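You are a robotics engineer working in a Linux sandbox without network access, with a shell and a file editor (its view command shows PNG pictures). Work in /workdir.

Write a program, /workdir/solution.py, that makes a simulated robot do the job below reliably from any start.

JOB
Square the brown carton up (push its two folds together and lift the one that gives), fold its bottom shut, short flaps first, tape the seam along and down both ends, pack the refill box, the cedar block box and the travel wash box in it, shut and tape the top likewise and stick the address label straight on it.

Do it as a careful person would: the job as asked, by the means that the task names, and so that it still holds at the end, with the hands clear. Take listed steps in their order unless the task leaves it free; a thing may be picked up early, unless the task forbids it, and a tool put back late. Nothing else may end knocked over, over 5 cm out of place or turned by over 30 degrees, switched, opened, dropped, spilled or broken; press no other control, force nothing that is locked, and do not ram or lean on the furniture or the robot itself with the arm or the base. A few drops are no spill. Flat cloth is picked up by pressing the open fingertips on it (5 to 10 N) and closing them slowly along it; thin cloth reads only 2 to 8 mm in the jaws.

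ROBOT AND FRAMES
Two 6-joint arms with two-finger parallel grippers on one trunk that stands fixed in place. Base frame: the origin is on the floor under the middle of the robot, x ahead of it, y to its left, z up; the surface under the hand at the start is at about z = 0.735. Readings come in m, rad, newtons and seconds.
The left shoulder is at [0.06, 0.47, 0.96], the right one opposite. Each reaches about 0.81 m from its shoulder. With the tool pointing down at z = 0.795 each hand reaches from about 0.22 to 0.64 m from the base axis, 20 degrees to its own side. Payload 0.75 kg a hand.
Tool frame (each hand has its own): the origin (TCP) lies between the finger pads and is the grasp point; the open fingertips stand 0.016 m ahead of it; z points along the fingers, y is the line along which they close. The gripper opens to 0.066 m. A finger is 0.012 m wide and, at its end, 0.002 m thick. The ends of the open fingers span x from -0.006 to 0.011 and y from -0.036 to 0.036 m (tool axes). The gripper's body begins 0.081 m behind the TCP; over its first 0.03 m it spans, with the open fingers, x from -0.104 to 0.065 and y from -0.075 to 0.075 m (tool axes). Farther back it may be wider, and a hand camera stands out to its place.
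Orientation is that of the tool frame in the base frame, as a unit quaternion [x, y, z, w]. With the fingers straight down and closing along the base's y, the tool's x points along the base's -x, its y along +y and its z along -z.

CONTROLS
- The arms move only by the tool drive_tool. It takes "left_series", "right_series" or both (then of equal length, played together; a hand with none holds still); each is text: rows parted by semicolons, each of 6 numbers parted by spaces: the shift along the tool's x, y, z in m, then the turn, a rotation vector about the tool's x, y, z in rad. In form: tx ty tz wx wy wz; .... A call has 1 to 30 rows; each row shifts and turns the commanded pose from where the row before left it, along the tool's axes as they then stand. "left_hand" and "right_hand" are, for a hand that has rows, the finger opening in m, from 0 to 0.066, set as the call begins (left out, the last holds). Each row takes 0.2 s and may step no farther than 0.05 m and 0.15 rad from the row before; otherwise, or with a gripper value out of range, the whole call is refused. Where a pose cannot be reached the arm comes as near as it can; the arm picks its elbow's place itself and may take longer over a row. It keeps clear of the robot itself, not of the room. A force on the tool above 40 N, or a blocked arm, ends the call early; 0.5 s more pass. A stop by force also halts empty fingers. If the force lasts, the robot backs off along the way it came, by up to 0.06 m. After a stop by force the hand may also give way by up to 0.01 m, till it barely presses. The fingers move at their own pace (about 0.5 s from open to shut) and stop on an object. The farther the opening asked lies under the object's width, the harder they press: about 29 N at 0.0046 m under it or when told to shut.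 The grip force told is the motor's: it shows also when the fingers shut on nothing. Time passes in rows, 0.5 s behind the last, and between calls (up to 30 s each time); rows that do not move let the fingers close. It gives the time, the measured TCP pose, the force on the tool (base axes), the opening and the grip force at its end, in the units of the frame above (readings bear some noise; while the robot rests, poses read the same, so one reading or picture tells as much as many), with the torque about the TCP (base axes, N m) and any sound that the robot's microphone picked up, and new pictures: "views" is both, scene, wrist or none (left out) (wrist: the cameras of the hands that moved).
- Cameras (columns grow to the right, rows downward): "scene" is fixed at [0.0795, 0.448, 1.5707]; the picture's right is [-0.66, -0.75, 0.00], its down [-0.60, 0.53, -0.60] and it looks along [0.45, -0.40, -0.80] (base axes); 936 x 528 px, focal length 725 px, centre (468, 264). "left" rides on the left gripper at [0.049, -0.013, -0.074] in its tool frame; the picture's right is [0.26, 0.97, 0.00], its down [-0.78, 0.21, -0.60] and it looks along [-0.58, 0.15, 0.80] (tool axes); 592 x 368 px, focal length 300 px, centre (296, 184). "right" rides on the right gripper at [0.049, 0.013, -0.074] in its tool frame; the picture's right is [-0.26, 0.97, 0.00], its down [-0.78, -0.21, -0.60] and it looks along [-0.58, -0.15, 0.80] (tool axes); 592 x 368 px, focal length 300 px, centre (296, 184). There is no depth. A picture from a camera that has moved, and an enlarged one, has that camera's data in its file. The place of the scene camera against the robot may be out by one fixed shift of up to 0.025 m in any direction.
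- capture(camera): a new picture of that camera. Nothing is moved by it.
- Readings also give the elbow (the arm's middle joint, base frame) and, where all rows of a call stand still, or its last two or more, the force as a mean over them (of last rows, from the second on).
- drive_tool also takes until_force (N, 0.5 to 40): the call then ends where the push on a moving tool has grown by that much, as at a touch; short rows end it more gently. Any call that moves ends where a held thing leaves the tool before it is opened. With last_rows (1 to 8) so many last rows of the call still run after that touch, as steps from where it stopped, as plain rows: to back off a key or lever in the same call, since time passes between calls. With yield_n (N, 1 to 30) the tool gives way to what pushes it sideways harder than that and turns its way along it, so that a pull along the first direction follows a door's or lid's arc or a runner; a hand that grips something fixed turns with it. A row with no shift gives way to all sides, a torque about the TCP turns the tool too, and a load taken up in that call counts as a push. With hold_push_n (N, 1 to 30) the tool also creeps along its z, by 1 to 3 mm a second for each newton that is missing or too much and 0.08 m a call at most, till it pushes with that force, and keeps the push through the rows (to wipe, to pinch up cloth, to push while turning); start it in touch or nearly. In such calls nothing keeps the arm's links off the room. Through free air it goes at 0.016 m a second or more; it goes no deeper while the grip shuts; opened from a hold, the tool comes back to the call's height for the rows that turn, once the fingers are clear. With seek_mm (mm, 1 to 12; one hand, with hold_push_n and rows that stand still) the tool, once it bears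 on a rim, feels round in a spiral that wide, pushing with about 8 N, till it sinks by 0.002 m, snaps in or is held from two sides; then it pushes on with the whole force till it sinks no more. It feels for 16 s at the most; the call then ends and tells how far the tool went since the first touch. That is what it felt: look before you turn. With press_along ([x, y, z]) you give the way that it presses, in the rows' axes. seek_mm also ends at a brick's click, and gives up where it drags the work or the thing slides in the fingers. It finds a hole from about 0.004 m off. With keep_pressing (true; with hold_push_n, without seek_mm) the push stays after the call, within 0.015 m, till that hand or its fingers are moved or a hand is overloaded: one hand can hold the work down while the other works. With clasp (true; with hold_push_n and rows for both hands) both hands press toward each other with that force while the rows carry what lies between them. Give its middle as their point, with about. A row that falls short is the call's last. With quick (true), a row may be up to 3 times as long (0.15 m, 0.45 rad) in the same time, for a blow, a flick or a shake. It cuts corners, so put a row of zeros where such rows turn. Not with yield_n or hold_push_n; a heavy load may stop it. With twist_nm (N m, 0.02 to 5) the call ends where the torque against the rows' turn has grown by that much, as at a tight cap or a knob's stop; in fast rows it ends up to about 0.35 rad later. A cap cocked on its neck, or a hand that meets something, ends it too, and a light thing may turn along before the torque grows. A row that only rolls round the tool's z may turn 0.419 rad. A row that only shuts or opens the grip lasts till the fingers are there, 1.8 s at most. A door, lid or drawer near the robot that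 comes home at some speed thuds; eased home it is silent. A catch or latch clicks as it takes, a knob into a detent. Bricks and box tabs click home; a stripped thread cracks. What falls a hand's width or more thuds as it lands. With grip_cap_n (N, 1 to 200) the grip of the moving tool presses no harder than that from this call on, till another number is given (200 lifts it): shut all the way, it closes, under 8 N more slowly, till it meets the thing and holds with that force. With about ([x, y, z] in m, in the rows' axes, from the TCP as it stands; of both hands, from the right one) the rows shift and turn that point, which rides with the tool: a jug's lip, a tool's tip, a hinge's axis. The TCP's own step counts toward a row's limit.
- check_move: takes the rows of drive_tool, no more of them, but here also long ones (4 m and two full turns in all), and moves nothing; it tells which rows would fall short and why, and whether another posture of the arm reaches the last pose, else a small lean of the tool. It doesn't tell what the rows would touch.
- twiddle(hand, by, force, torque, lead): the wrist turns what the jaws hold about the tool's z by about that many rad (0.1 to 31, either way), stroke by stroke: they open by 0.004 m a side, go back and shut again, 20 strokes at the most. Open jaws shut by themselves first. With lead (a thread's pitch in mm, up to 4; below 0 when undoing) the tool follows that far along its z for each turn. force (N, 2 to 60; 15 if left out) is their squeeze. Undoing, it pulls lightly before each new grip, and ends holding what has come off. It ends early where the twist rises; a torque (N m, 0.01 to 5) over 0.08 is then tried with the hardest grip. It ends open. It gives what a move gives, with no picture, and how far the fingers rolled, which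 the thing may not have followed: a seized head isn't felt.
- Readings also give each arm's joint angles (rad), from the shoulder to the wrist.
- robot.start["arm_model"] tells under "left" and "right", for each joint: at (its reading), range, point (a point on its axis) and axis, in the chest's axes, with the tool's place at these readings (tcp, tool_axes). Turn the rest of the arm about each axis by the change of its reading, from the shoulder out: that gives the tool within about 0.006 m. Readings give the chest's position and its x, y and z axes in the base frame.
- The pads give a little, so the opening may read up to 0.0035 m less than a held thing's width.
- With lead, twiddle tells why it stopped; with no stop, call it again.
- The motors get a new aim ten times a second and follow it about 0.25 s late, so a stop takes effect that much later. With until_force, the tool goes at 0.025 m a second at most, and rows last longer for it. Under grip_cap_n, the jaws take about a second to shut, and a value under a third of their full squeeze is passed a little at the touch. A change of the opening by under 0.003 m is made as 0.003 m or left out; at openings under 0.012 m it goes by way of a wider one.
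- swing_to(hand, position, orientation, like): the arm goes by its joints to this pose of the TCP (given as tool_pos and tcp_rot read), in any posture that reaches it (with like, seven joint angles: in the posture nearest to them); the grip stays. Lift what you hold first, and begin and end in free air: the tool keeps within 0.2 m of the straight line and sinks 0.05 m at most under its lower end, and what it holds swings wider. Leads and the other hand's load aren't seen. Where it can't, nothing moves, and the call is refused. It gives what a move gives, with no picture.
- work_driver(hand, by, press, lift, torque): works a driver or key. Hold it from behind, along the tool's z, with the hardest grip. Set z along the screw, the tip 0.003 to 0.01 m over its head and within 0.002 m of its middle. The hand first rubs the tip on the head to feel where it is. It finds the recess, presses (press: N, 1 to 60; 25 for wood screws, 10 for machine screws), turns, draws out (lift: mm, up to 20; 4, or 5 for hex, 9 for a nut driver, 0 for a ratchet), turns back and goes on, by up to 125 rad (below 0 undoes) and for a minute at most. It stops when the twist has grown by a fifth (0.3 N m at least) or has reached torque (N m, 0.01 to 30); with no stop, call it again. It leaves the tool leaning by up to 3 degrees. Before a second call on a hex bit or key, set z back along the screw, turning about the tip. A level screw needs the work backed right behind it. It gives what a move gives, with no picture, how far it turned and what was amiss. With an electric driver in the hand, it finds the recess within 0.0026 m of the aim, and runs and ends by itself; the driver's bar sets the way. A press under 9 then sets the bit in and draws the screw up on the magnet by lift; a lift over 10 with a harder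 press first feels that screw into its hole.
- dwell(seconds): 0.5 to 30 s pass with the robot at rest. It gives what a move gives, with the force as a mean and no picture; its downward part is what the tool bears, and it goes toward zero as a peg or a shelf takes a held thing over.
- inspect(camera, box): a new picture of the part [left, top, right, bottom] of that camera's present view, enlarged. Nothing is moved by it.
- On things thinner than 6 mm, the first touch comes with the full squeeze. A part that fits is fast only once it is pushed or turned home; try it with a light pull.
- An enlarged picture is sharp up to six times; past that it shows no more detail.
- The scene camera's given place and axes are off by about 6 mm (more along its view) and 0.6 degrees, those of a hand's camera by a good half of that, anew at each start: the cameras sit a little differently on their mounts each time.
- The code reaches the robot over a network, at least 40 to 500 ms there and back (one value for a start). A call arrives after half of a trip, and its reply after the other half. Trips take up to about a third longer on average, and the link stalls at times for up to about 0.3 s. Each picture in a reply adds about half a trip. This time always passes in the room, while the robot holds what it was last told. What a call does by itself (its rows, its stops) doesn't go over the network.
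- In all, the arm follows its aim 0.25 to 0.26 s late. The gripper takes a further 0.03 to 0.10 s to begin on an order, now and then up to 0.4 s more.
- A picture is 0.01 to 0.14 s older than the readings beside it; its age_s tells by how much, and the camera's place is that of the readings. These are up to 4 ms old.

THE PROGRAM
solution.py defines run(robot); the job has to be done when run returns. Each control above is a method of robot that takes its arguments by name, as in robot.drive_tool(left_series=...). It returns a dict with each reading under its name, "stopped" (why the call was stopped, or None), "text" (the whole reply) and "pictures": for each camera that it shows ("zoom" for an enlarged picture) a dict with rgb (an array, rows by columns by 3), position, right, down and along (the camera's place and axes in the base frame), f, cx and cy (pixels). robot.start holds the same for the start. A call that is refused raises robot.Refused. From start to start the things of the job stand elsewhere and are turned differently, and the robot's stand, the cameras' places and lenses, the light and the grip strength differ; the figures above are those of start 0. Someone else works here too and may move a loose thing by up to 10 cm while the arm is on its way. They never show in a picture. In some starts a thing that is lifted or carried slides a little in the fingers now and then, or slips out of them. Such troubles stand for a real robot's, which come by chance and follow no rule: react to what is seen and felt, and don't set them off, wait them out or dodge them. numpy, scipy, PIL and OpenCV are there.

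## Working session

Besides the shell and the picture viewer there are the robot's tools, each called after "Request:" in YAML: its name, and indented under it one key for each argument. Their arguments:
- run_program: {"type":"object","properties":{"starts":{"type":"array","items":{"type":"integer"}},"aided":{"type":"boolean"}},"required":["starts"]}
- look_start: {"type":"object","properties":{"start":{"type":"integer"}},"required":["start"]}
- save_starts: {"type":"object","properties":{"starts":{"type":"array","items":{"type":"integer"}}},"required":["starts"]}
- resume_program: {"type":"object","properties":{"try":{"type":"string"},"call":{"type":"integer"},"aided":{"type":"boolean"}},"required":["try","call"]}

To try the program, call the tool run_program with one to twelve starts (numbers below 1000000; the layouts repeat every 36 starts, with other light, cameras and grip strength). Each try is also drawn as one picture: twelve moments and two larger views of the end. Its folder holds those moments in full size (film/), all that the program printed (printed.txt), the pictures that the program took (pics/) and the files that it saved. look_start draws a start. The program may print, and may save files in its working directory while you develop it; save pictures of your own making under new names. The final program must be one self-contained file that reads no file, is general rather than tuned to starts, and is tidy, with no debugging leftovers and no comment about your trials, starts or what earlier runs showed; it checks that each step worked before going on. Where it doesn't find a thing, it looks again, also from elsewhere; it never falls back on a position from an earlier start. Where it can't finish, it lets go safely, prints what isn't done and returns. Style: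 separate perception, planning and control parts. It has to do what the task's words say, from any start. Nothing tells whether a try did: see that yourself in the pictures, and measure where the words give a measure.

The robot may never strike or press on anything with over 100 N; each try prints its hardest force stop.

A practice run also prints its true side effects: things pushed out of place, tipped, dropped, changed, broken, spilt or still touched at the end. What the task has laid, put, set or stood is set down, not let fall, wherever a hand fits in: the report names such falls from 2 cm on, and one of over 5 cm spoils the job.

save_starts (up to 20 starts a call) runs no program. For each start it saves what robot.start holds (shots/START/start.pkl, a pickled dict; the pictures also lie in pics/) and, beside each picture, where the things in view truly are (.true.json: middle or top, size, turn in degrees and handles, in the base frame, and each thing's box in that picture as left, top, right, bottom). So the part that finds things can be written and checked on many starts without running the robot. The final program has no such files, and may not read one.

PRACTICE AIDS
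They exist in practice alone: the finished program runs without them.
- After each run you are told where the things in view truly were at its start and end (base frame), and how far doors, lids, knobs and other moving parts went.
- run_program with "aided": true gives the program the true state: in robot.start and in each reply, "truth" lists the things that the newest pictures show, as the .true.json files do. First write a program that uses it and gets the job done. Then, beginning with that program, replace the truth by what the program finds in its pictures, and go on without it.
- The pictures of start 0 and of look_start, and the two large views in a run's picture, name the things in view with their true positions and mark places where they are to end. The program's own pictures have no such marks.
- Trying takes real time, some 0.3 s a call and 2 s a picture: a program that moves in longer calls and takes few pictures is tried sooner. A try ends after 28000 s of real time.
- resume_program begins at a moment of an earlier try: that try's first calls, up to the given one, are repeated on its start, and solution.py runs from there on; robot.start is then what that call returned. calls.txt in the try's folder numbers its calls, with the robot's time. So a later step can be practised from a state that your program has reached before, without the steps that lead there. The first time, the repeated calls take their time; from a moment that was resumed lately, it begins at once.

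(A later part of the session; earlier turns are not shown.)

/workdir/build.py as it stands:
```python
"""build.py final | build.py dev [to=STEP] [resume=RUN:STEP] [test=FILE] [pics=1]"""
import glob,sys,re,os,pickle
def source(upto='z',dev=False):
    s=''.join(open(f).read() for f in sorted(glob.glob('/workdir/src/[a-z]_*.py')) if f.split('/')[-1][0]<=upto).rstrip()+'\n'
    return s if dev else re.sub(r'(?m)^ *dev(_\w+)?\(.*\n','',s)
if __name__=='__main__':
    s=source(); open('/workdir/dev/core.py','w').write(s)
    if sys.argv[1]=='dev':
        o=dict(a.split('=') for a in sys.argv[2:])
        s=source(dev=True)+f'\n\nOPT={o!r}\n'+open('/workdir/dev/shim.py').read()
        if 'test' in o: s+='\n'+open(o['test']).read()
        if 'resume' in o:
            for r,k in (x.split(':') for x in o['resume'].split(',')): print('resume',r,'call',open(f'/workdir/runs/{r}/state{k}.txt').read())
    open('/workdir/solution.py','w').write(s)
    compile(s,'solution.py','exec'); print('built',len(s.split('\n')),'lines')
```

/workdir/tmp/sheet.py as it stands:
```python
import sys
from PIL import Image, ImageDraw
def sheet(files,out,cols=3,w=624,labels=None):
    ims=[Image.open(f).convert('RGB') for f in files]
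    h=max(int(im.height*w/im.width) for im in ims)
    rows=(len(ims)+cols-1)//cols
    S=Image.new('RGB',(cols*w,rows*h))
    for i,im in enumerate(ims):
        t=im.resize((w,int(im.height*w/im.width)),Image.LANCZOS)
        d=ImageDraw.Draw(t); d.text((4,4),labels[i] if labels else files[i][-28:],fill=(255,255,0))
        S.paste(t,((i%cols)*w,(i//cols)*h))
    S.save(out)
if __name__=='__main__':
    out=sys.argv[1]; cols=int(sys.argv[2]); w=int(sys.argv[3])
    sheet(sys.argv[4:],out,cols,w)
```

```bash
cd /workdir && cat src/f_control.py
```

```text
# ----------------------------------------------------------------------------
# Control: soft arms that follow paths and press with a wanted force
# ----------------------------------------------------------------------------
JOINT_STIFFNESS = vec(78, 400, 160, 80, 110, 20)
JOINT_LAG = vec(4.5, 12.5, 8, 2.8, 2.2, 4.5) * 1e-3
Payload = namedtuple("Payload", "weight centre contact")
NO_PAYLOAD = Payload(0, np.zeros(3), np.zeros(3))
GUN_PAYLOAD = Payload(5, GUN_IN_HAND.p + 0.01 * GUN_IN_HAND.R[:, 0], ROLLER_IN_HAND)


def between(first, second, share):
    return Pose(first.p + share * (second.p - first.p),
                first.R @ turn(share * turn_between(first.R, second.R)))


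def step_count(first, second, shift, angle):
    return max(1, int(np.ceil(max(np.linalg.norm(second.p - first.p) / shift,
                                  np.linalg.norm(turn_between(first.R, second.R)) / angle) - 1e-6)))


class Arm:
    """What one arm was told and what it reads. Poses and `joints` are true ones, not the motors'."""

    def __init__(self, hand, world, reading):
        self.hand, self.world = hand, world
        self.read(reading)
        self.goal = self.motors
        self.command = None
        self.in_step = False
        self.way, self.trim = np.zeros(6), np.zeros(6)
        self.force, self.payload, self.held = NO_FORCE, NO_PAYLOAD, ()

    def read(self, reading):
        hand = self.hand
        pose = Pose(vec(*reading[hand + "_tool_pos"]),
                    Rotation.from_quat(reading[hand + "_tcp_rot"]).as_matrix())
        self.motors = nearest_posture(hand, pose, np.delete(reading[hand + "_joint angles"], 2))
        self.opening = reading[hand + "_grip_width"]
        self.squeeze = reading[hand + "_grasp_force"]
        self.felt = vec(*reading[hand + "_wrist_force"])

    @property
    def joints(self):
        return self.world.true_joints(self.hand, self.motors)

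    @property
    def aimed_joints(self):
        return self.world.true_joints(self.hand, self.goal)

    @property
    def pose(self):
        return tool_pose(self.hand, self.joints)

    @property
    def aim(self):
        return tool_pose(self.hand, self.aimed_joints)

    @property
    def tips(self):
        return self.pose.p + FINGERTIP * self.pose.R[:, 2]

    @property
    def push(self):
        """The force with which the hand, or what it holds, presses; reckoned from how far the joints give."""
        lever = self.aim.R @ self.payload.contact
        slopes = jacobian(self.hand, self.goal)
        give = (slopes[:3] + np.cross(slopes[3:].T, lever).T).T / (JOINT_STIFFNESS * JOINT_LAG)[:, None]
        return self.force + np.linalg.lstsq(give, (self.goal - self.motors) / JOINT_LAG, rcond=None)[0]

    def motors_for(self, joints):
        return 2 * joints - self.world.true_joints(self.hand, joints)

    def command_for(self, goal, way, force):
        """The pose to command so that the arm, with its sag and friction, gets to the goal and presses."""
        rotation = tool_pose(self.hand, goal).R
        weight, centre, contact = self.payload
        load = np.r_[force + weight * Z,
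                     np.cross(rotation @ contact, force) + np.cross(rotation @ centre, weight * Z)]
        stretch = UPPER_ARM * np.sin(goal[1] + UPPER_ARM_BEND) + FOREARM * np.sin(goal[1] + goal[2])
        sag = vec(0, 0.015 + 0.052 * (stretch - 0.45), 0.008, 0, 0.004, 0)
        joints = goal + JOINT_LAG * way - sag + self.trim + jacobian(self.hand, goal).T @ load / JOINT_STIFFNESS
        return tool_pose(self.hand, np.clip(joints, JOINT_LOW + vec(0.01, 0.01, 0.19, 0.01, 0.01, 0.01),
                                            JOINT_HIGH - 0.01))

    def plan(self, goals, force):
        """Goal, way of the joints and command for each row, while the force goes to the given one."""
        rows, last, way = [], self.goal, self.way
        for count, goal in enumerate(goals, 1):
            way = np.clip(way + np.clip((goal - last) / 0.002, -1, 1), -1, 1)
            pressing = self.force + (force - self.force) * count / len(goals)
            rows.append((goal, way, self.command_for(goal, way, pressing)))
            last = goal
        return rows

    def stopped(self, on_line=None):
        """Takes up that the robot has set the command back to about where the tool is."""
        self.goal, self.way, self.force, self.in_step = self.motors, np.zeros(6), NO_FORCE, False
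        measured = tool_pose(self.hand, self.motors)
        if on_line is None:
            self.command = between(measured, self.command_for(self.motors, self.way, NO_FORCE), 0.5)
        else:
            first, second = on_line
            line = second.p - first.p
            self.command = Pose(first.p + line * ((measured.p - first.p) @ line) / (line @ line + 1e-10), second.R)


class Control:
    def __init__(self, robot, world):
        self.robot, self.world = robot, world
        self.arms = {hand: Arm(hand, world, robot.start) for hand in HANDS}
        self.planner = Planner(world, self.arms)
        self.sounds = []

    def call(self, tool, **arguments):
        reply = getattr(self.robot, tool)(**arguments)
        if "left_tool_pos" in reply:
            for arm in self.arms.values():
                arm.read(reply)
        for line in re.findall(r"heard: (.*)", reply["text"]):
            self.sounds += line.split(", ")
        return reply

    def view(self, picture, camera):
        return self.world.view(picture, camera, {hand: arm.motors for hand, arm in self.arms.items()},
                               {hand: arm.opening for hand, arm in self.arms.items()})

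    def capture(self, camera):
        return self.view(self.call("capture", camera=camera)["pictures"][camera], camera)

    def get_in_step(self, hand):
        """Gives the arm an absolute command, so that the rows after it start from a known pose."""
        arm = self.arms[hand]
        arm.command = arm.command_for(arm.goal, arm.way, NO_FORCE)
        self.call("swing_to", hand=hand, position=arm.command.p.tolist(),
                  orientation=Rotation.from_matrix(arm.command.R).as_quat().tolist(),
                  like=np.insert(arm.goal, 2, 0).tolist())
        arm.in_step = True

    def play(self, goals, grip=None, force=None, **options):
        """Runs the arms through equally many sets of motor angles. Tells whether they got to the end."""
        arms = [self.arms[hand] for hand in goals]
        grip, force = grip or {}, force or {}
        plans = [arm.plan(goals[arm.hand], force.get(arm.hand, arm.force)) for arm in arms]
        rows = [[(arm.goal, arm.way, arm.command) for arm in arms]]
        for row in zip(*plans):
            last = rows[-1]
            count = max(step_count(old[2], new[2], 0.048, 0.145) for old, new in zip(last, row))
            rows += [[(new[0], new[1], between(old[2], new[2], part / count)) for old, new in zip(last, row)]
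                     for part in range(1, count + 1)]
        for arm in arms:
            arm.force = force.get(arm.hand, arm.force)
        for start in range(0, len(rows) - 1, 30):
            chunk = rows[start:start + 31]
            for index, arm in enumerate(arms):
                poses = [row[index][2] for row in chunk]
                options[arm.hand + "_series"] = "; ".join(
                    " ".join(f"{value:.6f}" for value in np.r_[(new.p - old.p) @ old.R, turn_between(old.R, new.R)])
                    for old, new in zip(poses, poses[1:]))
                if arm.hand in grip:
                    options[arm.hand + "_hand"] = grip[arm.hand]
                arm.goal, arm.way, arm.command = chunk[-1][index]
            reply = self.call("drive_tool", views="none", **options)
            dev_motion(arms, reply)
            halt = reply["stopped"] or ""
            short = [arm for arm in arms if f"{arm.hand} hand out of reach" in reply["text"]]
            for index, arm in enumerate(arms):
                if "row's line" in halt:
                    row = int(re.search(r"row (\d+)", halt).group(1))
                    arm.stopped((chunk[row - 1][index][2], chunk[row][index][2]))
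                elif halt or arm in short:
                    arm.stopped()
            if halt or short:
                return False
        return True

    def move_both(self, paths, speed=0.03, turning=0.12, hold=0, **options):
        """Moves the tools along straight lines through their poses; speeds are in m and rad per row."""
        paths = {hand: [self.arms[hand].aim] + ([path] if isinstance(path, Pose) else list(path))
                 for hand, path in paths.items()}
        joints = {hand: [self.arms[hand].aimed_joints] for hand in paths}
        for leg in range(len(next(iter(paths.values()))) - 1):
            count = max(step_count(*path[leg:leg + 2], speed, turning) for path in paths.values())
            for hand, path in paths.items():
                for part in range(1, count + 1):
                    pose = between(*path[leg:leg + 2], part / count)
                    joints[hand].append(nearest_posture(hand, pose, joints[hand][-1]))
        goals = {hand: [self.arms[hand].motors_for(q) for q in series[1:] + series[-1:] * hold]
                 for hand, series in joints.items()}
        return self.play(goals, **options)

    def move(self, hand, path, grip=None, force=None, **options):
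        return self.move_both({hand: path}, grip=None if grip is None else {hand: grip},
                              force=None if force is None else {hand: force}, **options)

    def shift(self, hand, shift, **options):
        return self.move(hand, shifted(self.arms[hand].aim, shift), **options)

    def stay(self, hands, rows, **options):
        """Keeps the aim while the grip or the force changes."""
        return self.play({hand: [self.arms[hand].goal] * rows for hand in hands}, **options)

    def grip(self, hand, opening, rows=4):
        self.stay([hand], rows, grip={hand: opening})
        return self.arms[hand].opening

    def settle(self, *hands, tolerance=0.0015):
        """Trims the command until the tools, in free air, are where they are aimed."""
        for _ in range(2):
            arms = [arm for arm in map(self.arms.get, hands) if np.linalg.norm(arm.pose.p - arm.aim.p) > tolerance]
            for arm in arms:
                error = arm.goal - arm.motors
                error[np.abs(error) < 0.002] = 0
                arm.trim = arm.trim + np.clip(error * np.where(error * arm.way > 0, 0.9, 0.6), -0.03, 0.03)
                arm.way = np.where(error, np.sign(error), arm.way)
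            if arms:
                self.stay([arm.hand for arm in arms], 1)

    def touch_down(self, hands, most=0.026):
        """Goes on lowering tools in short steps until each stays behind, and then aims at that height."""
        def lag(hand):
            return self.arms[hand].pose.p[2] - self.arms[hand].aim.p[2]

        least = {hand: lag(hand) for hand in hands}
        for _ in range(int(most / 0.002)):
            dev("  lag", [(lag(hand), self.arms[hand].felt[2]) for hand in hands])
            least = {hand: min(least[hand], lag(hand)) for hand in hands}
            free = [hand for hand in hands if lag(hand) < least[hand] + 0.0035]
            if not free:
                self.move_both({hand: shifted(self.arms[hand].aim, lag(hand) * Z) for hand in hands})
                return
            self.move_both({hand: shifted(self.arms[hand].aim, -0.002 * Z) for hand in free})
        raise Failed("the hand found nothing to touch")

    def travel(self, hand, target, grip=None, ignore=(), flipped=False):
        """Goes round everything to a pose or to true joint angles."""
        arm = self.arms[hand]
        end = postures(hand, target)[flipped] if isinstance(target, Pose) else target
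        if joint_margin(end) < 0:
            raise Failed(f"the {hand} arm cannot take the pose it needs")
        for _ in range(3):
            if not arm.in_step:
                self.get_in_step(hand)
            arm.opening = max(arm.opening, grip or 0)
            stops = [arm.aimed_joints] + self.planner.route(hand, arm.aimed_joints, end, ignore)
            line = np.vstack([joint_line(a, b, 0.01)[1:] for a, b in zip(stops, stops[1:])])
            poses, picked = tool_pose(hand, np.vstack([stops[0], line])), [0]
            for index in range(1, len(line)):
                last = picked[-1]
                if (np.linalg.norm(poses.p[index] - poses.p[last]) > 0.033
                        or np.vdot(poses.R[index], poses.R[last]) < 1 + 2 * np.cos(0.115)
                        or np.abs(line[index] - line[last]).max() > 0.13):
                    picked.append(index)
            goals = [arm.motors_for(line[index - 1]) for index in picked[1:] + [len(line)]]
            arm.trim = np.zeros(6)
            arrived = self.play({hand: goals}, None if grip is None else {hand: grip}, {hand: NO_FORCE})
            if arrived and np.abs(arm.motors - arm.goal).max() < 0.3:
                return
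            arm.stopped()
        raise Failed(f"the {hand} arm did not get where it was sent")


class Eyes:
    """Takes pictures, from other places if need be, and brings the estimate up to date."""

    def __init__(self, control):
        self.control, self.world, self.planner = control, control.world, control.planner
        self.random = np.random.default_rng(3)

    def examine(self, view, names):
        found = {name for name in names if self.world.see(view, name)}
        dev_seen(self.world, view, names, found)
        return found

    def zoom(self, points):
        """An enlarged scene picture that shows the points."""
        view = self.control.view(self.control.robot.start["pictures"]["scene"], "scene")
        pixels = view.project(self.world.camera_pose(view), points)[0]
        size = vec(*view.size[::-1])
        half = size * np.clip(((np.ptp(pixels, axis=0) + 40) / size).max(), 0.2, 0.99) / 2
        middle = np.clip((pixels.min(0) + pixels.max(0)) / 2, half, size - half - 1)
        box = [int(value) for value in np.r_[middle - half, middle + half]]
        return self.control.view(self.control.call("inspect", camera="scene", box=box)["pictures"]["zoom"], "scene")

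    def glance(self, hand, name):
        """Looks at a thing from where the hand is, and trusts this picture over the earlier ones."""
        self.world.estimate.loosen(name, np.r_[0.002, 0.002, 0.01, np.zeros(len(self.world.estimate[name]) - 3)])
        return bool(self.examine(self.control.capture(hand), [name]))

    def look(self, hand, points, roam=0.0, distance=0.3, side=NO_FORCE):
        """A picture of a place from near the present posture or, with `roam`, from a varied one."""
        near = self.control.arms[hand].joints
        if roam or side.any() or near[4] < 0:
            tips = flat(0.6 * points.mean(0) + 0.4 * SHOULDER[hand]) + 1.02 * Z
            near = postures(hand, Pose(tips, DOWN))[0]
            near = near + roam * self.random.uniform(-1, 1, 6) * vec(0.3, 0.3, 0.4, 1.2, 0.6, 2)
        near = np.clip(near, JOINT_LOW + 0.3, JOINT_HIGH - 0.3)
        near[4] = max(near[4], 0.3)
        self.control.travel(hand, self.planner.viewpoint(hand, points, near, distance, 1 + roam + 3 * side.any(), side))
        self.control.stay([hand], 1)
        return self.control.capture(hand)

    def locate(self, name, hand):
        """Finds a thing again with a hand's camera; it need not be where it was."""
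        for attempt in range(6):
            corners = self.world.corners(name)
            points = corners[::len(corners) // 24 + 1]
            if attempt:
                self.examine(self.control.capture("scene"), [name])
                self.world.estimate.loosen(name, self.world.estimate.spread(name) + 0.003 * attempt)
            if self.examine(self.look(hand, points, min(attempt / 2, 1), 0.3 + 0.03 * attempt), [name]):
                return
        raise Failed(f"the {name} is not to be found")
```

```bash
cd /workdir && sed -n 1,400p src/g_steps.py
```

```text
# ----------------------------------------------------------------------------
# The job
# ----------------------------------------------------------------------------
SURVEY_SPOTS = {"right": [(0.42, -0.4), (0.56, -0.3), (0.42, -0.08), (0.5, -0.25), (0.55, -0.05)],
                "left": [(0.42, 0.3), (0.55, 0.15), (0.4, 0.05), (0.55, 0.33), (0.55, 0.0)]}
# Heights over the table at which the left and the right fingertip are tried on the folds.
FOLD_HEIGHTS = [(0.0022, 0.0087), (0.0022, 0.0072), (0.0037, 0.0087), (0.0022, 0.0102), (0.001, 0.0072),
                (0.0037, 0.0072), (0.001, 0.0087), (0.0037, 0.0102)]


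class Workbench:
    """What all steps share: the robot, the estimate of the things, and the plainest moves."""

    def __init__(self, robot):
        self.world = World()
        self.estimate = self.world.estimate
        self.control = Control(robot, self.world)
        self.arms, self.planner = self.control.arms, self.control.planner
        self.eyes = Eyes(self.control)
        self.layout = Layout(self.world, self.planner)
        self.gun_home = None

    def site(self, name="carton"):
        return Site(self.estimate[name], self.world.carton.stance)

    def park(self, hand):
        self.control.travel(hand, PARKED[hand])

    def approach(self, hand, name, pose_for, **options):
        """Brings a hand to a pose that goes by a thing, and looks from there whether the thing is still in place."""
        doubted = False
        for _ in range(5):
            wanted = pose_for()
            self.control.travel(hand, wanted, **options)
            self.control.stay([hand], 1)
            if not (self.eyes.glance(hand, name) or doubted):
                self.eyes.locate(name, hand)
                doubted = np.linalg.norm(pose_for().p - wanted.p) < 0.015
            elif step_count(wanted, pose_for(), 0.02, 0.15) == 1:
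                self.control.move(hand, pose_for())
                self.control.settle(hand)
                return
        raise Failed(f"the {name} does not stay in one place")

    def expect_flaps(self, long, short, spread=0.08):
        """Takes up how the upper flaps now stand, and that the work may have nudged the carton."""
        state, known = self.estimate["carton"], self.estimate.spread("carton")
        self.estimate.set("carton", np.r_[state[:4], np.radians([long[0], short, long[1], short])],
                          np.r_[0.006, 0.006, 0.03, max(known[3], 0.04), [spread if angle else 0.01 for angle in (long[0], short, long[1], short)]])

    def expect_carton(self, stance, place, shear, flaps, spread):
        self.world.carton.stance = stance
        self.estimate.set("carton", np.r_[place, np.radians(np.r_[shear, flaps])],
                          np.r_[spread, spread, 5 * spread, 0.07, np.full(4, 0.01)])
        self.world.known.add("carton")


class Survey(Workbench):
    def survey(self):
        """Finds all things, and learns the errors of the arms and the cameras from how they show."""
        pictures = self.control.robot.start["pictures"]
        for hand in HANDS:
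            self.world.find_fingers(self.control.view(pictures[hand], hand), self.arms[hand].opening)
        self.eyes.examine(self.control.view(pictures["scene"], "scene"), REGIONS)
        square = block(vec(0.2, 0.26, 0))[::2]
        for round_ in range(3):
            self.park("left")
            for hand, spots in SURVEY_SPOTS.items():
                for spot in spots:
                    self.eyes.examine(self.eyes.look(hand, square + vec(*spot, TABLE), 1, 0.33 + 0.04 * round_), REGIONS)
                self.park(hand)
            self.eyes.examine(self.control.capture("scene"), REGIONS)
            if self.world.sought <= {"leaflet"}:
                self.gun_home = self.estimate["gun"].copy()
                return
        raise Failed("not found: " + ", ".join(sorted(self.world.sought)))


class Handling(Workbench):
    """Taking up and setting down the boxes and the gun."""

    def holds(self, hand, width):
        return abs(self.arms[hand].opening - width + 0.001) < 0.005

    def take_box(self, name, hand, end, grasp):
        """Takes a box and lifts it a little; tells whether it is in the hand."""
        arm, control, size = self.arms[hand], self.control, BOX_SIZES[name]
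        known_at = self.estimate[name].copy()

        def state():
            return np.r_[self.estimate[name][:2], end[2] + wrap(self.estimate[name][2] - end[2], np.pi)]

        control.travel(hand, shifted(box_pose(end, grasp), 0.06 * Z), grip=WIDE_OPEN)
        control.stay([hand], 1)
        if not self.eyes.glance(hand, name):
            self.eyes.locate(name, hand)
            control.travel(hand, shifted(box_pose(end, grasp), 0.06 * Z))
        if np.linalg.norm(vec(1, 1, 0.1) * (state() - end)) > 0.015:
            return False
        pose = box_pose(state(), grasp)
        control.move(hand, shifted(pose, 0.04 * Z))
        control.settle(hand)
        if control.move(hand, pose, speed=0.015):
            control.settle(hand)
            control.grip(hand, 0)
        dev("box", name, grasp, arm.opening, arm.pose.p - pose.p, self.estimate[name] - known_at)
        if self.holds(hand, size[1]):
            control.move(hand, shifted(pose, 0.06 * Z), speed=0.015)
        if not self.holds(hand, size[1]):
            control.grip(hand, WIDE_OPEN)
            control.move(hand, shifted(pose, 0.07 * Z))
            self.estimate.loosen(name, [0.015, 0.015, 0.3])
            self.eyes.locate(name, hand)
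            return False
        middle, forward = vec(*state()[:2], TABLE + size[2] / 2), heading(state()[2])
        arm.held = [np.r_[(middle + side * (size[0] / 2 - 0.025) * forward - pose.p) @ pose.R, 0.033]
                    for side in (-1, 0, 1)]
        self.world.known.discard(name)
        return True

    def move_box(self, name):
        """Carries a box to a free place; it may also find it elsewhere than it was thought to be."""
        hand, end, grasp, place = self.layout.box_move(name)
        if not self.take_box(name, hand, end, grasp):
            return
        pose, control = box_pose(place, grasp), self.control
        control.travel(hand, shifted(pose, 0.06 * Z))
        control.settle(hand)
        control.move(hand, shifted(pose, -0.001 * Z), speed=0.012)
        control.grip(hand, WIDE_OPEN, 3)
        self.arms[hand].held = ()
        self.estimate.set(name, place, [0.004, 0.004, 0.05])
        self.world.known.add(name)
        control.move(hand, shifted(pose, 0.06 * Z), hold=1)
        if not self.eyes.glance(hand, name):
            self.eyes.locate(name, hand)
        if hand == "right":
            self.park(hand)

    def take_gun(self):
        """Takes the gun by its handle and lifts it a little."""
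        arm, control = self.arms["right"], self.control
        for _ in range(4):
            self.approach("right", "gun", lambda: shifted(gun_grasp(self.world.place("gun")), 0.06 * Z), grip=0.055)
            pose = gun_grasp(self.world.place("gun"))
            if control.move("right", pose, speed=0.02):
                control.settle("right")
                control.grip("right", 0, 5)
            dev("gun", arm.opening, arm.pose.p - pose.p)
            if self.holds("right", GUN_HANDLE):
                self.world.known.discard("gun")
                arm.payload, arm.held = GUN_PAYLOAD, GUN_BALLS
                control.move("right", shifted(pose, 0.05 * Z), speed=0.02)
                return
            control.grip("right", 0.055)
            control.move("right", shifted(pose, 0.06 * Z))
            self.estimate.loosen("gun", [0.01, 0.01, 0.1])
        raise Failed("the tape gun could not be taken")

    def lay_gun(self, state):
        """Lowers the gun from over its place and lets go of it."""
        arm, control = self.arms["right"], self.control
        pose = gun_grasp(self.world.things["gun"].pose(state))
        control.move("right", shifted(pose, 0.05 * Z), speed=0.02)
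        control.settle("right")
        arm.payload = GUN_PAYLOAD._replace(weight=2)
        control.move("right", pose, speed=0.008)
        arm.payload, arm.held = NO_PAYLOAD, ()
        control.grip("right", 0.055)
        self.estimate.set("gun", state, [0.008, 0.008, 0.06])
        self.world.known.add("gun")
        control.move("right", shifted(pose, 0.06 * Z), hold=1)
        self.eyes.locate("gun", "right")

    def make_room(self):
        """Clears the places where the carton is going to be worked on."""
        place = self.layout.gun_place(self.gun_home, "bottom up")
        if np.linalg.norm(place - self.gun_home) > 1e-3:
            self.take_gun()
            self.lay_gun(place)
            self.park("right")
        for _ in range(10):
            names = [name for name in BOX_SIZES if self.layout.in_the_way(name) or not self.layout.packing_hold(name)]
            if not names:
                return
            self.move_box(min(names, key=lambda name: np.linalg.norm(self.world.place(name).p - SHOULDER["left"])))
        raise Failed("the boxes could not be moved out of the way")


class Erecting(Workbench):
    """From the flat carton to one that stands bottom up."""

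    def draw_carton_near(self):
        """Slides the flat carton under two fingertips to where both hands can work on its folds."""
        control = self.control
        for _ in range(4):
            if np.linalg.norm(vec(1, 1, 0.2) * (self.layout.flat_place() - self.estimate["flat carton"])) < 0.016:
                return
            for hand in HANDS:
                self.approach(hand, "flat carton", lambda: self.site("flat carton").drag_finger(hand, 0.07), grip=0)
            here, there = self.site("flat carton"), Site(self.layout.flat_place())
            control.move_both({hand: here.drag_finger(hand, 0.018) for hand in HANDS}, speed=0.02)
            control.touch_down(HANDS)
            height = {hand: self.arms[hand].tips[2] - TABLE for hand in HANDS}
            control.stay(HANDS, 2, force={hand: -6 * Z for hand in HANDS})
            control.move_both({hand: [here.toward(there, share).drag_finger(hand, height[hand])
                                      for share in (0.25, 0.5, 0.75, 1, 1.1)] for hand in HANDS}, speed=0.01)
            dev("drag", there.state - here.state, height, [arm.pose.p - arm.aim.p for arm in self.arms.values()])
            control.stay(HANDS, 1, force={hand: NO_FORCE for hand in HANDS})
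            control.move_both({hand: there.drag_finger(hand, 0.09) for hand in HANDS}, hold=1)
            self.estimate.set("flat carton", there.state, [0.02, 0.02, 0.1])
            if not all([self.eyes.glance(hand, "flat carton") for hand in HANDS]):
                self.eyes.locate("flat carton", "left")
        raise Failed("the flat carton could not be drawn within reach")

    def square_up(self):
        control, outside = self.control, {"left": LEFT_FOLD - 0.018, "right": RIGHT_FOLD + 0.016}
        for heights in FOLD_HEIGHTS:
            self.draw_carton_near()
            for hand, opening in (("left", 0), ("right", WIDE_OPEN)):
                self.approach(hand, "flat carton", grip=opening,
                              pose_for=lambda: self.site("flat carton").fold_finger(hand, outside[hand], 0.06))
            site = self.site("flat carton")
            control.move_both({hand: site.fold_finger(hand, outside[hand], 0.009) for hand in HANDS}, speed=0.02)
            control.touch_down(HANDS)
            table = {hand: self.on_fold(site, hand)[2] for hand in HANDS}
            dev("table", table)
            if self.open_folds(site, {hand: table[hand] + height for hand, height in zip(HANDS, heights)}):
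                self.work_folds(site, table)
                break
            control.stay(HANDS, 3, force={hand: NO_FORCE for hand in HANDS})
            control.move_both({hand: [site.fold_finger(hand, outside[hand] + 0.01 * MIRROR[hand], height)
                                      for height in (0.01, 0.06)] for hand in HANDS}, speed=0.01)
            self.estimate.loosen("flat carton", [0.01, 0.01, 0.05])
        else:
            raise Failed("the carton's folds did not give")
        self.world.known.discard("flat carton")
        self.expect_carton("lying", np.r_[site.at(0.145, 0, 0)[:2], site.state[2]], 85, [0] * 4, 0.015)
        self.park("right")
        self.eyes.locate("carton", "left")
        if abs(np.degrees(self.estimate["carton"][3]) - 87) > 14:
            raise Failed("the carton did not stay square")

    def on_fold(self, site, hand):
        """Where the fingertip that works on a fold is, in the carton's axes."""
        arm = self.arms[hand]
        outer = arm.pose.R[:, 1] * np.sign(arm.pose.R[:, 1] @ site.along)
        return site.local(arm.tips + WIDE_OPEN / 2 * outer * (hand == "right"))

    def open_folds(self, site, height):
        """Pushes the folds together and lifts the right one; tells whether it gave."""
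        control = self.control

        def push(force, way):
            return {"left": force * unit(way), "right": -force * unit(way)}

        def gap():
            return np.linalg.norm(self.on_fold(site, "right") - self.on_fold(site, "left"))

        control.move_both({"left": site.fold_finger("left", LEFT_FOLD - 0.014, height["left"]),
                           "right": site.fold_finger("right", RIGHT_FOLD + 0.012, height["right"])}, speed=0.005)
        control.settle(*HANDS, tolerance=0.0007)
        control.move_both({"left": site.fold_finger("left", LEFT_FOLD - 0.002, height["left"]),
                           "right": site.fold_finger("right", RIGHT_FOLD, height["right"])}, speed=0.005)
        control.stay(HANDS, 4, force=push(10, site.along))
        shut = gap()
        dev("pressed", shut, [self.on_fold(site, hand) - height[hand] * Z for hand in HANDS])
        if shut < RIGHT_FOLD - LEFT_FOLD - 0.015:
            return False
        control.move("right", site.fold_finger("right", RIGHT_FOLD - 0.003, height["right"] + 0.04), speed=0.005)
        for force in (14, 18, 22, 25):
            control.stay(HANDS, 7, force=push(force, site.along + 0.11 * Z))
            dev("push", force, shut - gap(), [self.on_fold(site, hand) - height[hand] * Z for hand in HANDS])
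            if shut - gap() > 0.004:
                return shut - gap() < 0.04
        return False

    def work_folds(self, site, table):
        """Opens the tube and folds it well past square, so that it springs back to square."""
        control, side = self.control, 2 * HALF_WIDTH

        def right(angle, corner=RIGHT_FOLD, above=0.003):
            edge = side * swing(X, Z, angle)
            return site.fold_finger("right", corner + edge[0], table["right"] + above + edge[2])

        for angles, force, down in (((20, 25, 30), 11, 0), (range(35, 61, 5), 9, 0), (range(65, 86, 5), 6, 0),
                                    ((90, 96), 5, 7)):
            corners = [RIGHT_FOLD - side * max(np.cos(np.radians(angle)), 0) for angle in angles]
            way = unit(2 * HALF_LENGTH * site.along + side * swing(site.along, Z, angles[-1]))
            control.move_both({"left": [site.fold_finger("left", corner - 0.222, table["left"] + 0.0025, max(25, angle - 48))
                                        for angle, corner in zip(angles, corners)],
                               "right": [right(angle, corner) for angle, corner in zip(angles, corners)]},
                              speed=0.012, force={"left": force * way, "right": -force * way - down * Z})
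            dev("open", angles[-1], [arm.pose.p - arm.aim.p for arm in self.arms.values()], truth=True)
        control.move("left", [site.fold_finger("left", *stop) for stop in ((-0.01, 0.02, 48), (-0.09, 0.1, 40), (-0.14, 0.2, 25))],
                     force=NO_FORCE)
        control.move("right", [right(angle) for angle in range(100, 121, 5)], speed=0.01, force=-3 * site.along - 8 * Z)
        control.move("right", [right(angle) for angle in (125, 130, 135, 140, 142)], speed=0.01, force=-site.along - 5 * Z)
        dev("over", self.arms["right"].pose.p - self.arms["right"].aim.p, truth=True)
        control.move("right", [right(angle, above=0.008) for angle in range(142, 84, -5)], speed=0.01, force=NO_FORCE)
        control.shift("right", 0.08 * Z + 0.04 * site.along)

    def flap_hinge(self):
        """The middle of the hinge of the upper long bottom flap of the lying carton."""
        corner = 2 * HALF_WIDTH * swing(X, Z, np.degrees(self.estimate["carton"][3]))
        return self.site().at(corner[0], -LONG_HINGE, corner[2] + 1.5 * CARD)

    def stand_up(self):
        """Takes the lying carton by a bottom flap and stands it bottom up on the work spot."""
        control, arm = self.control, self.arms["left"]
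        for _ in range(4):
            self.approach("left", "carton", grip=WIDE_OPEN,
                          pose_for=lambda: backed_off(self.site().flap_pinch(self.flap_hinge() + 0.04 * Z, 15), 0.07))
            here, hinge = self.site(), self.flap_hinge()
            control.move("left", [backed_off(here.flap_pinch(hinge - 0.01 * Z, 15), back) for back in (0.055, 0)], speed=0.02)
            control.move("left", here.flap_pinch(hinge, 15), grip=0, hold=5)
            dev("pinch", arm.opening, arm.squeeze, truth=True)
            if 0.001 < arm.opening < 0.007:
                break
            control.grip("left", WIDE_OPEN)
            control.move("left", backed_off(arm.aim, 0.06))
            self.estimate.loosen("carton", [0.01, 0.01, 0.05, 0.05, 0, 0, 0, 0])
        else:
            raise Failed("the carton's flap could not be taken")
        there, shear = Site(WORK_SPOT["bottom up"], "bottom up"), np.degrees(self.estimate["carton"][3])
        standing = there.at(HALF_WIDTH * np.cos(np.radians(shear)), HALF_WIDTH + CARD / 2, there.long_hinge)
        path = [here.toward(there, share).flap_pinch(flat(hinge + share * (standing - hinge)) + (TABLE + height) * Z, pitch)
                for share, height, pitch in ((0, 0.265, 42), (0.5, 0.28, 60), (1, 0.28, 80), (1, 0.27, 97), (1, 0.226, 97))]
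        control.move("left", path, speed=0.015, turning=0.08)
        control.move("left", there.flap_pinch(standing, 90), speed=0.005)
        dev("stood", arm.opening, arm.pose.p - arm.aim.p)
        control.grip("left", 0.04)
        control.move("left", backed_off(arm.aim, 0.08))
        self.expect_carton("bottom up", there.state, shear, [0] * 4, 0.012)
        self.eyes.locate("carton", "left")


class Folding(Workbench):
    """Shuts the four flaps that are uppermost."""

    def centre_carton(self):
        """Draws the standing carton back to the work spot by its back flap, if it has got away from there."""
        control, arm = self.control, self.arms["left"]

        def pinch(site):
            shear = self.estimate["carton"][3]
            return site.flap_pinch(site.at(HALF_WIDTH * np.cos(shear), HALF_WIDTH + CARD / 2, site.long_hinge), 90, 15)

        for _ in range(4):
            there = Site(WORK_SPOT[self.world.carton.stance], self.world.carton.stance)
            if np.linalg.norm(vec(1, 1, 0.15) * (there.state - self.site().state)) < 0.012:
                return
            self.approach("left", "carton", lambda: backed_off(pinch(self.site()), 0.07), grip=0.05)
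            here = self.site()
            control.move("left", pinch(here), speed=0.02)
            control.grip("left", 0)
            control.move("left", [shifted(pinch(here.toward(there, share)), lift * Z)
                                  for share, lift in ((0, 0.003), (0.5, 0.003), (1, 0.003), (1, 0))], speed=0.008, turning=0.05)
            control.settle("left")
            dev("centre", there.state - here.state, arm.opening, arm.pose.p - arm.aim.p)
            control.grip("left", 0.04)
            control.move("left", backed_off(arm.aim, 0.08))
            self.estimate.set("carton", np.r_[there.state, self.estimate["carton"][3:]],
                              np.r_[0.01, 0.01, 0.08, 0.04, self.estimate.spread("carton")[4:]])
            self.eyes.locate("carton", "left")
        raise Failed("the carton could not be brought back to the work spot")

    def fold_short_flaps(self):
        """Folds both short flaps in at once, so that the carton is not pushed away."""
        control, opening = self.control, 0.04
        self.centre_carton()
        for hand in HANDS:
            self.approach(hand, "carton", lambda: self.site().short_flap_pad(hand, 0, 0.12, 0.015, 0, opening), grip=opening)
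        site = self.site()
        control.move_both({hand: site.short_flap_pad(hand, 0, 0.052, 0.015, 0, opening) for hand in HANDS}, speed=0.02)
        control.settle(*HANDS)
        for angles in ((0, 10, 20), (30, 40, 50), (60, 70, 80, 90), (100, 110), (122,)):
            force = np.interp(angles[-1], [0, 60], [2, 5])
            control.move_both({hand: [site.short_flap_pad(hand, angle, np.interp(angle, [70, 110], [0.052, 0.043]), 0.002,
                                                          np.interp(angle, [10, 100], [0, 48]), opening) for angle in angles]
                               for hand in HANDS}, speed=0.01,
                              force={hand: force * swing(-MIRROR[hand] * site.along, -Z, angles[-1]) for hand in HANDS})
            dev("short", angles[-1], [arm.pose.p - arm.aim.p for arm in self.arms.values()], truth=angles[-1] in (50, 122))
        control.move_both({hand: [site.short_flap_pad(hand, angle, 0.045, 0.008, 48, opening) for angle in (100, 80, 60)]
                           + [site.short_flap_pad(hand, 0, 0.09, 0.02, 30, opening)] for hand in HANDS},
                          speed=0.015, force={hand: NO_FORCE for hand in HANDS})
        self.expect_flaps((0, 0), 60)
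        self.crease_short_flaps()

    def crease_short_flaps(self):
        """Squeezes each short flap against its wall, after which it stays level."""
        control = self.control
        control.move_both({hand: self.site().astride_end(hand, 0, 0.1) for hand in HANDS},
                          grip={hand: WIDE_OPEN for hand in HANDS}, hold=1)
        for hand in HANDS:
            self.eyes.glance(hand, "carton")
        site = self.site()
        control.move_both({hand: site.astride_end(hand, 0.007, 0.05) for hand in HANDS})
        control.settle(*HANDS)
        control.move_both({hand: site.astride_end(hand, 0.007, -0.035) for hand in HANDS}, speed=0.012)
```

```bash
cd /workdir && sed -n 400,770p src/g_steps.py
```

```text
        control.move_both({hand: site.astride_end(hand, 0.007, -0.035) for hand in HANDS}, speed=0.012)
        dev("astride", [arm.pose.p - arm.aim.p for arm in self.arms.values()], truth=True)
        for rows in (5, 8):
            control.stay(HANDS, rows, grip={hand: 0.016 for hand in HANDS})
        dev("squeeze", [(arm.opening, arm.squeeze) for arm in self.arms.values()], truth=True)
        control.stay(HANDS, 3, grip={hand: WIDE_OPEN for hand in HANDS})
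        control.move_both({hand: site.astride_end(hand, 0.007, 0.11) for hand in HANDS}, speed=0.02)
        self.expect_flaps((0, 0), 91, 0.03)
        dev("creased", truth=True)
        self.park("right")
        self.eyes.locate("carton", "left")

    def pinch_long_flap(self, side):
        """Takes an upright long flap by its near end."""
        control, arm = self.control, self.arms["left"]
        for _ in range(3):
            self.approach("left", "carton", lambda: backed_off(self.site().end_pinch(side, 0), 0.06), grip=0.04)
            control.move("left", self.site().end_pinch(side, 0), speed=0.02)
            control.grip("left", 0)
            dev("end pinch", side, arm.opening, arm.pose.p - arm.aim.p)
            if self.holds("left", CARD):
                return
            control.grip("left", 0.04)
            control.move("left", backed_off(arm.aim, 0.06))
            self.estimate.loosen("carton", [0.01, 0.01, 0.05, 0.05, 0, 0, 0, 0])
            self.eyes.locate("carton", "left")
        raise Failed("a long flap could not be taken")

    def crease_long_flap(self, side):
        """The left hand bends a long flap and the right one presses it flat; it then stays half shut."""
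        control, left, right = self.control, self.arms["left"], self.arms["right"]
        self.approach("right", "carton", lambda: self.site().long_flap_press(side, 70, 0.1), grip=0)
        self.pinch_long_flap(side)
        site = self.site()
        most = max(angle for angle in range(50, 75, 2) if angle == 50 or room(
            "left", *arm_balls("left", postures("left", site.end_pinch(side, angle))[0], 0), FURNITURE) > 0.008)
        control.move("left", [site.end_pinch(side, angle) for angle in np.linspace(10, most, 7)], turning=0.08)
        control.move("right", site.long_flap_press(side, most, 0.02))
        control.settle("right")
        control.move("right", site.long_flap_press(side, most), speed=0.01, force=4 * swing(-side * site.across, -Z, most))
        dev("crease", most, left.opening, left.pose.p - left.aim.p, site.local(right.tips) - site.local(right.aim.p + FINGERTIP * right.aim.R[:, 2]), truth=True)
        control.grip("left", 0.014, 3)
        control.move("left", backed_off(left.aim, 0.06), speed=0.02)
        dev("let go", truth=True)
        control.move("right", site.long_flap_press(side, 90), speed=0.005, force=-11 * Z, hold=8)
        dev("flat", site.local(right.tips) - site.top * Z, truth=True)
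        control.move("right", [site.long_flap_press(side, angle, 0.003) for angle in (75, 55)], speed=0.008, force=NO_FORCE)
        control.move("right", site.long_flap_press(side, 70, 0.1))
        self.expect_flaps((54, 54 * (side > 0)), 91)
        dev("rest", truth=True)

    def fold_long_flaps(self):
        """Shuts the long flaps, and leaves the left hand pressing on them."""
        self.centre_carton()
        for side in (-1, 1):
            self.crease_long_flap(side)
        self.hold_long_flaps()

    def hold_long_flaps(self):
        """Presses both long flaps shut with the left hand, from half shut."""
        control = self.control
        for _ in range(3):
            self.eyes.locate("carton", "right")
            self.park("right")
            self.carry_carton_back()
            self.approach("left", "carton", lambda: self.site().astride_seam(-0.01, 0, 0.08, 25), grip=0.055)
            site = self.site()
            control.move("left", site.astride_seam(-0.01, 0, 0.04, 25))
            control.settle("left")
            control.move("left", site.astride_seam(-0.01, 0, 0.001, 25), speed=0.006, force=-20 * Z, hold=2)
            self.expect_flaps((89, 89), 91, 0.02)
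            shut = self.world.seam_is_shut(control.capture("left"))
            dev("held", site.local(self.arms["left"].tips) - site.top * Z, shut, truth=True)
            if shut:
                self.eyes.locate("carton", "right")
                return
            control.move("left", site.astride_seam(-0.01, 0, 0.08, 25), speed=0.01, force=NO_FORCE)
            self.expect_flaps((50, 50), 91, 0.2)
        raise Failed("the long flaps do not go down")

    def carry_carton_back(self):
        pass


class Taping(Handling, Folding):
    """Runs the tape gun up the far end, along the seam and down the near end."""

    def roller_place(self, site):
        pose = self.arms["right"].pose
        return site.local(pose.p + pose.R @ ROLLER_IN_HAND) - site.top * Z

    def roll_to(self, site, along, height, lean, roll=1.5, **options):
        self.control.move("right", site.roller(along, height, lean, roll), **{"speed": 0.008, "turning": 0.06, **options})
        dev("  roll", "%.0f %.0f %.0f" % (1000 * along, 1000 * height, lean), (1000 * self.roller_place(site)).round().astype(int), "P", site.local(site.centre + self.arms["right"].push).round().astype(int), "rips", self.control.sounds.count("rip"), gun_truth(site))
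        if self.arms["right"].opening < GUN_HANDLE / 2:
            raise Failed("the tape gun slipped out of the hand")

    def roll_on_wall(self, site, along, *pose):
        """Rolls to a height on an end wall and presses hard enough for the tape; gives the aim along the carton."""
        inward = -np.sign(along)
        self.roll_to(site, along, *pose)
        while inward * self.arms["right"].push @ site.along < 5.2 and abs(along) > 0.06:
            along += 0.008 * inward
            self.roll_to(site, along, *pose)
        return along

    def roll_on_top(self, site, along, lean):
        """Rolls along the top, aimed just under where the roller bears; gives how far it has sunk."""
        before = self.roller_place(site)[2]
        self.roll_to(site, along, np.clip(before - 0.003, -0.015, 0.025), lean, force=-7 * Z)
        return before - self.roller_place(site)[2]

    def steady_carton(self, site, across, force):
        self.control.move("left", site.side_hold(0.025, across, 0.02))
        self.control.settle("left")
        self.control.move("left", site.side_hold(0.025, across, 0.004), speed=0.01)
        self.control.stay(["left"], 3, force={"left": -force * Z})

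    def lift_left_hand(self):
        self.control.stay(["left"], 2, force={"left": NO_FORCE})
        self.control.shift("left", 0.025 * Z, speed=0.015)

    def tape_far_end(self, site):
        """Starts the tape on the far wall and rolls up over the edge."""
        self.control.travel("right", site.roller(0.15, 0.045, 18, 7))
        self.control.settle("right")
        self.roll_to(site, 0.15, -0.035, 32, speed=0.02)
        along = 0.094
        for height in (-0.035, -0.022, -0.01):
            along = self.roll_on_wall(site, along, height, 32)
        for height in np.arange(0, 0.056, 0.005):
            self.roll_to(site, along, height, 32)
            if height > 0.01 and self.roller_place(site)[0] < along + 0.01:
                break
        self.roll_to(site, 0.08, height, 14)

    def tape_seam(self, site):
        """Rolls along the seam until the roller drops off the near edge; gives where that is."""
        self.roll_to(site, 0.08, 0.009, 14, speed=0.005)
        for along in (0.08, 0.08, 0.07, 0.058, 0.045):
            self.roll_on_top(site, along, 13)
        self.lift_left_hand()
        self.control.move("left", site.astride_seam(-0.055, 0.01, 0.05))
        self.control.travel("left", site.side_hold(-0.04, 0.085, 0.045))
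        self.steady_carton(site, 0.058, 15)
        for along, lean in ((0.02, 5), (-0.005, -5), (-0.03, -15), (-0.055, -25), (-0.075, -33)):
            self.roll_on_top(site, along, lean)
        top = self.roller_place(site)[2]
        for along in np.arange(-0.083, -0.16, -0.008):
            self.roll_to(site, along, top - 0.003, -33)
            if self.roller_place(site)[2] < top - 0.007:
                break
        return along - 0.008, top - 0.018

    def tape_near_end(self, site, edge, height):
        """Rolls down the near wall, and tips the gun and draws it off so that its blade cuts the tape."""
        self.roll_to(site, edge, height, -48, 7, force=NO_FORCE)
        self.lift_left_hand()
        self.steady_carton(site, 0, 22)
        self.roll_to(site, edge, height, -68, 11)
        along = edge + 0.03
        for drop in (0, 0.012, 0.024, 0.036):
            along = self.roll_on_wall(site, along, height - drop, -68, 11)
        cuts, height = self.control.sounds.count("snap"), height - 0.036
        for along, lean in ((along, -56), (along, -48), (along, -40), (-0.14, -35), (-0.175, -30)):
            if self.control.sounds.count("snap") == cuts:
                self.roll_to(site, along, height, lean, 9, speed=0.012)
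        self.control.move("right", [site.roller(*stop) for stop in (
            (min(along, -0.15), height + 0.01, -38, 9), (-0.17, 0.04, -30, 10), (-0.12, 0.11, -20, 12))], speed=0.02)

    def run_tape(self, across):
        """One stroke with the gun, `across` beside where the seam is thought to be."""
        control, stance = self.control, self.world.carton.stance
        self.take_gun()
        control.shift("right", 0.2 * Z - 0.04 * Y)
        site = self.site()
        site = Site(site.state + across * site.across, stance)
        control.sounds.clear()
        self.tape_far_end(site)
        self.tape_near_end(site, *self.tape_seam(site))
        dev("tape", control.sounds.count("rip"), control.sounds.count("snap"), truth=True)
        self.lift_left_hand()
        control.shift("left", 0.07 * Z + 0.08 * unit(flat(SHOULDER["left"] - site.centre)))
        place = self.layout.gun_place(self.gun_home, stance)
        control.travel("right", shifted(gun_grasp(self.world.things["gun"].pose(place)), 0.22 * Z - 0.03 * Y))
        self.lay_gun(place)

    def is_taped(self):
        """Looks at the carton from both ends for tape all along the seam and down the end walls."""
        self.expect_flaps((85, 85), 91, 0.25)
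        taped = {}
        for hand in HANDS[::-1]:
            self.park(OTHER[hand])
            self.eyes.locate("carton", hand)
            site, end = self.site(), MIRROR[hand]
            points = np.vstack([site.area((-0.03 * end, 0.113 * end), (-0.06, 0.06)) + site.top * Z,
                                site.area((0.113 * end,), (-0.06, 0.06)) + (site.top - 0.06) * Z])
            view = self.eyes.look(hand, points, distance=0.25, side=swing(end * site.along, Z, 45))
            self.eyes.examine(view, ["carton"])
            for spot, contrast in self.world.tape_contrast(view).items():
                taped[spot] = max(contrast, taped.get(spot, 0))
        dev("taped", np.degrees(self.estimate["carton"][4::2]), [taped.get(spot, -9) for spot in range(13)])
        return len(taped) == len(TAPE_SPOTS) and min(taped.values()) > 0.04

    def tape(self):
        for attempt, across in enumerate((0, 0, 0.009, -0.009)):
            if attempt:
                self.hold_long_flaps()
            self.run_tape(across)
            if self.is_taped():
                self.expect_flaps((90, 90), 91, 0.01)
                return
        raise Failed("the tape does not stick all along the seam")


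class Turning(Workbench):
    def turn_over(self):
        """Clasps the carton between the hands and rolls it upright."""
        control, low = self.control, 0.12
        high = 2 * LONG_HINGE + FLAP + CARD - low
        self.approach("left", "carton", lambda: self.site().clasp("left", low + 0.15, 0, 0.05), grip=0)
        self.approach("right", "carton", lambda: self.site().clasp("right", low + 0.2, 0, 0.03), grip=0, flipped=True)
        here, there = self.site(), Site(WORK_SPOT["upright"], "upright")

        def move(stops, force, **options):
            control.move_both({hand: [here.toward(there, share).clasp(hand, *stop) for share, *stop in stops] for hand in HANDS},
                              force={hand: force * MIRROR[hand] * here.across for hand in HANDS}, **options)

        def gap():
            return np.linalg.norm(self.arms["left"].tips - self.arms["right"].tips)

        move([(0, low, 0, 0.018)], 0)
        control.settle(*HANDS)
        move([(0, low, 0, 0)], 0, speed=0.008)
        move([(0, low, 0, 0)], 12, hold=4)
        dev("clasp", gap(), [here.local(arm.tips) for arm in self.arms.values()], truth=True)
        move([(0, 0.2, 0, 0)], 12, speed=0.02)
        for angles in np.linspace(0, 183, 19)[1:].reshape(3, 6):
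            move([(angle / 183, 0.2, angle, 0) for angle in angles], 12)
            dev("turn", gap(), truth=True)
        move([(1, high + 0.02, 183, 0)], 12, speed=0.02)
        move([(1, high - 0.014, 183, 0)], 6, speed=0.008)
        dev("down", gap(), truth=True)
        move([(1, high - 0.012, 183, 0.005)], 0, hold=2)
        move([(1, high + 0.03, 183, 0.018), (1, 0.3, 183, 0.03)], 0)
        self.expect_carton("upright", there.state, 90, [0] * 4, 0.012)
        self.park("right")
        self.eyes.locate("carton", "left")


class Filling(Handling, Folding):
    def pack(self):
        self.centre_carton()
        for name in PACKING:
            for _ in range(6):
                hold = self.layout.packing_hold(name)
                if hold is None:
                    self.move_box(name)
                elif self.take_box(name, "left", *hold) and self.put_in(name):
                    break
            else:
                raise Failed(f"the {name} could not be packed")

    def put_in(self, name):
        """Lowers the held box into the carton, with the hand along its diagonal, and checks that it is there."""
        control, arm, site = self.control, self.arms["left"], self.site()
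        grasp, rail, floor = PACKING[name]
        lean, along = max(grasp.lean, 12), max(rail, -0.02)

        def tips_over(height, lean=grasp.lean, along=rail):
            return site.inside(31, lean, along, floor + height + 0.107 * np.cos(np.radians(lean)))

        control.travel("left", site.inside(40, 12, -0.02, 0.385))
        control.move("left", site.inside(40, 12, -0.02, 0.24))
        control.settle("left")
        control.move("left", site.inside(40, 12, -0.02, 0.197), speed=0.01)
        dev("rail", site.local(arm.pose.p) - site.local(arm.aim.p), arm.felt[2], arm.opening)
        control.move("left", site.inside(31, lean, along, 0.197), turning=0.06)
        control.move("left", tips_over(0.04, lean, along), speed=0.01)
        dev("in", site.local(arm.pose.p) - site.local(arm.aim.p), arm.felt[2])
        control.move("left", tips_over(0.03), speed=0.01, turning=0.06)
        control.move("left", tips_over(0.012), speed=0.005)
        dev("floor", site.local(arm.pose.p) - site.local(arm.aim.p), arm.felt[2], arm.opening, truth=True)
        control.grip("left", BOX_SIZES[name][1] + 0.012, 3)
        arm.held = ()
        control.move("left", [tips_over(0.05), site.inside(31, lean, along, 0.2), site.inside(31, lean, along, 0.36)],
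                     speed=0.015, hold=1)
        self.expect_flaps((0, 0), 0)
        view = control.capture("left")
        self.eyes.examine(view, ["carton"])
        dev("packed", name, self.world.seen_inside(view, name), box_truth(name, site))
        self.eyes.locate("carton", "left")
        return self.is_packed(view, name)

    def is_packed(self, view, name):
        return True


class Labelling(Workbench):
    def take_label(self, hold):
        """Pinches the label's free edge and peels it off the feeder."""
        control, arm = self.control, self.arms["right"]
        slope = np.tan(np.radians(hold.pitch))

        def pose(depth, height):
            return label_grasp(self.world.place("label"), hold, depth, height)

        for _ in range(4):
            self.approach("right", "label", lambda: pose(-0.02, 0.06), grip=0.03, flipped=hold.flipped)
            control.move("right", pose(-0.015, 0.02 * slope), speed=0.015)
            control.settle("right")
            control.move("right", pose(LABEL_DEPTH, -0.003 * slope), speed=0.008)
            control.settle("right")
            dev_zoom(arm.tips, 0.08)
            control.move("right", pose(LABEL_DEPTH, 0.018 * slope), grip=0, speed=0.002, hold=4)
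            dev("label", hold, arm.opening, arm.squeeze)
            dev_zoom(arm.tips, 0.08)
            control.move("right", [pose(0.002, 0.005 + 0.018 * slope), pose(-0.008, 0.025)], speed=0.004)
            control.move("right", [pose(-0.008, 0.06), pose(0, 0.15)], speed=0.008)
            dev("peeled", arm.opening, arm.squeeze)
            dev_zoom(arm.tips, 0.15)
            if self.has_label():
                return
            control.grip("right", 0.03)
            self.estimate.loosen("label", [0.005, 0.005, 0.05])
            self.eyes.locate("label", "right")
        raise Failed("the label could not be taken")

    def has_label(self):
        return self.arms["right"].squeeze > 22

    def dab(self, site, along):
        pose = site.astride_seam(along, LABEL_ACROSS, 0.002, 28)
        self.control.move("left", [shifted(pose, 0.02 * Z), pose], speed=0.01)
        self.control.stay(["left"], 3, force={"left": -8 * Z})

    def lift_finger(self):
        self.control.stay(["left"], 1, force={"left": NO_FORCE})
        self.control.shift("left", 0.02 * Z)

    def stick_label(self):
        control = self.control
        self.eyes.locate("carton", "right")
        hold = self.layout.label_hold()
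        self.take_label(hold)
        self.approach("left", "carton", lambda: self.site().astride_seam(-0.11, LABEL_ACROSS, 0.07, 28), grip=0)
        site = self.site()
        self.arms["right"].held = [vec(0, 0, 0.04, 0.05), vec(0, 0, 0.08, 0.06)]
        control.travel("right", site.label_hold(hold, 0, 0.15))
        self.arms["right"].held = ()
        control.move("right", site.label_hold(hold, -0.022, 0.09))
        control.settle("right")
        dev_zoom(site.at(0, 0, 0.15), 0.15)
        control.move("right", [site.label_hold(hold, *stop) for stop in
                               ((-0.022, 0.07), (-0.01, 0.05), (-0.004, 0.035), (0, 0.02), (0, 0.013))], speed=0.005)
        self.dab(site, -0.04)
        dev_zoom(site.at(0, 0, 0.15), 0.15)
        control.grip("right", 0.01, 3)
        control.move("right", site.label_hold(hold, 0.03, 0.016), speed=0.005)
        control.move("right", site.label_hold(hold, 0.05, 0.08))
        self.park("right")
        for along in (0, 0.04):
            self.lift_finger()
            self.dab(site, along)
        self.lift_finger()
        control.shift("left", 0.07 * Z - 0.03 * site.along)
        self.estimate.set("stuck label", np.r_[site.at(0, LABEL_ACROSS, 0)[:2], site.state[2]], [0.015, 0.015, 0.15])
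        self.world.known.add("stuck label")
        self.eyes.locate("stuck label", "left")
        dev("stuck", site.local(self.world.place("stuck label").p), self.estimate["stuck label"][2] - site.state[2], box_truth("address label", site))
```

```bash
cd /workdir && rm -rf bak/src_c && cp -r src bak/src_c && python3 build.py dev && cat last.sh && ls runs | tail -5
```

```text
built 2463 lines
#!/bin/bash
# prints log of the newest run, builds tmp/s1.png from the pictures taken after the resume point
d=$(ls -d runs/* | tail -1); echo $d; cut -c1-${W:-190} $d/log.txt; tail -1 $d/calls.txt
f=$(ls $d/pics/*.png | grep -E "_(${CAM:-scene|zoom|left|right})" | grep -v /000_ | tail -n +${FROM:-2} | tail -${N:-16})
[ -n "$f" ] && python3 tmp/sheet.py tmp/s1.png ${1:-3} ${2:-624} $f
081_start3
082_start3
083_start3
084_start26
085_start0
```

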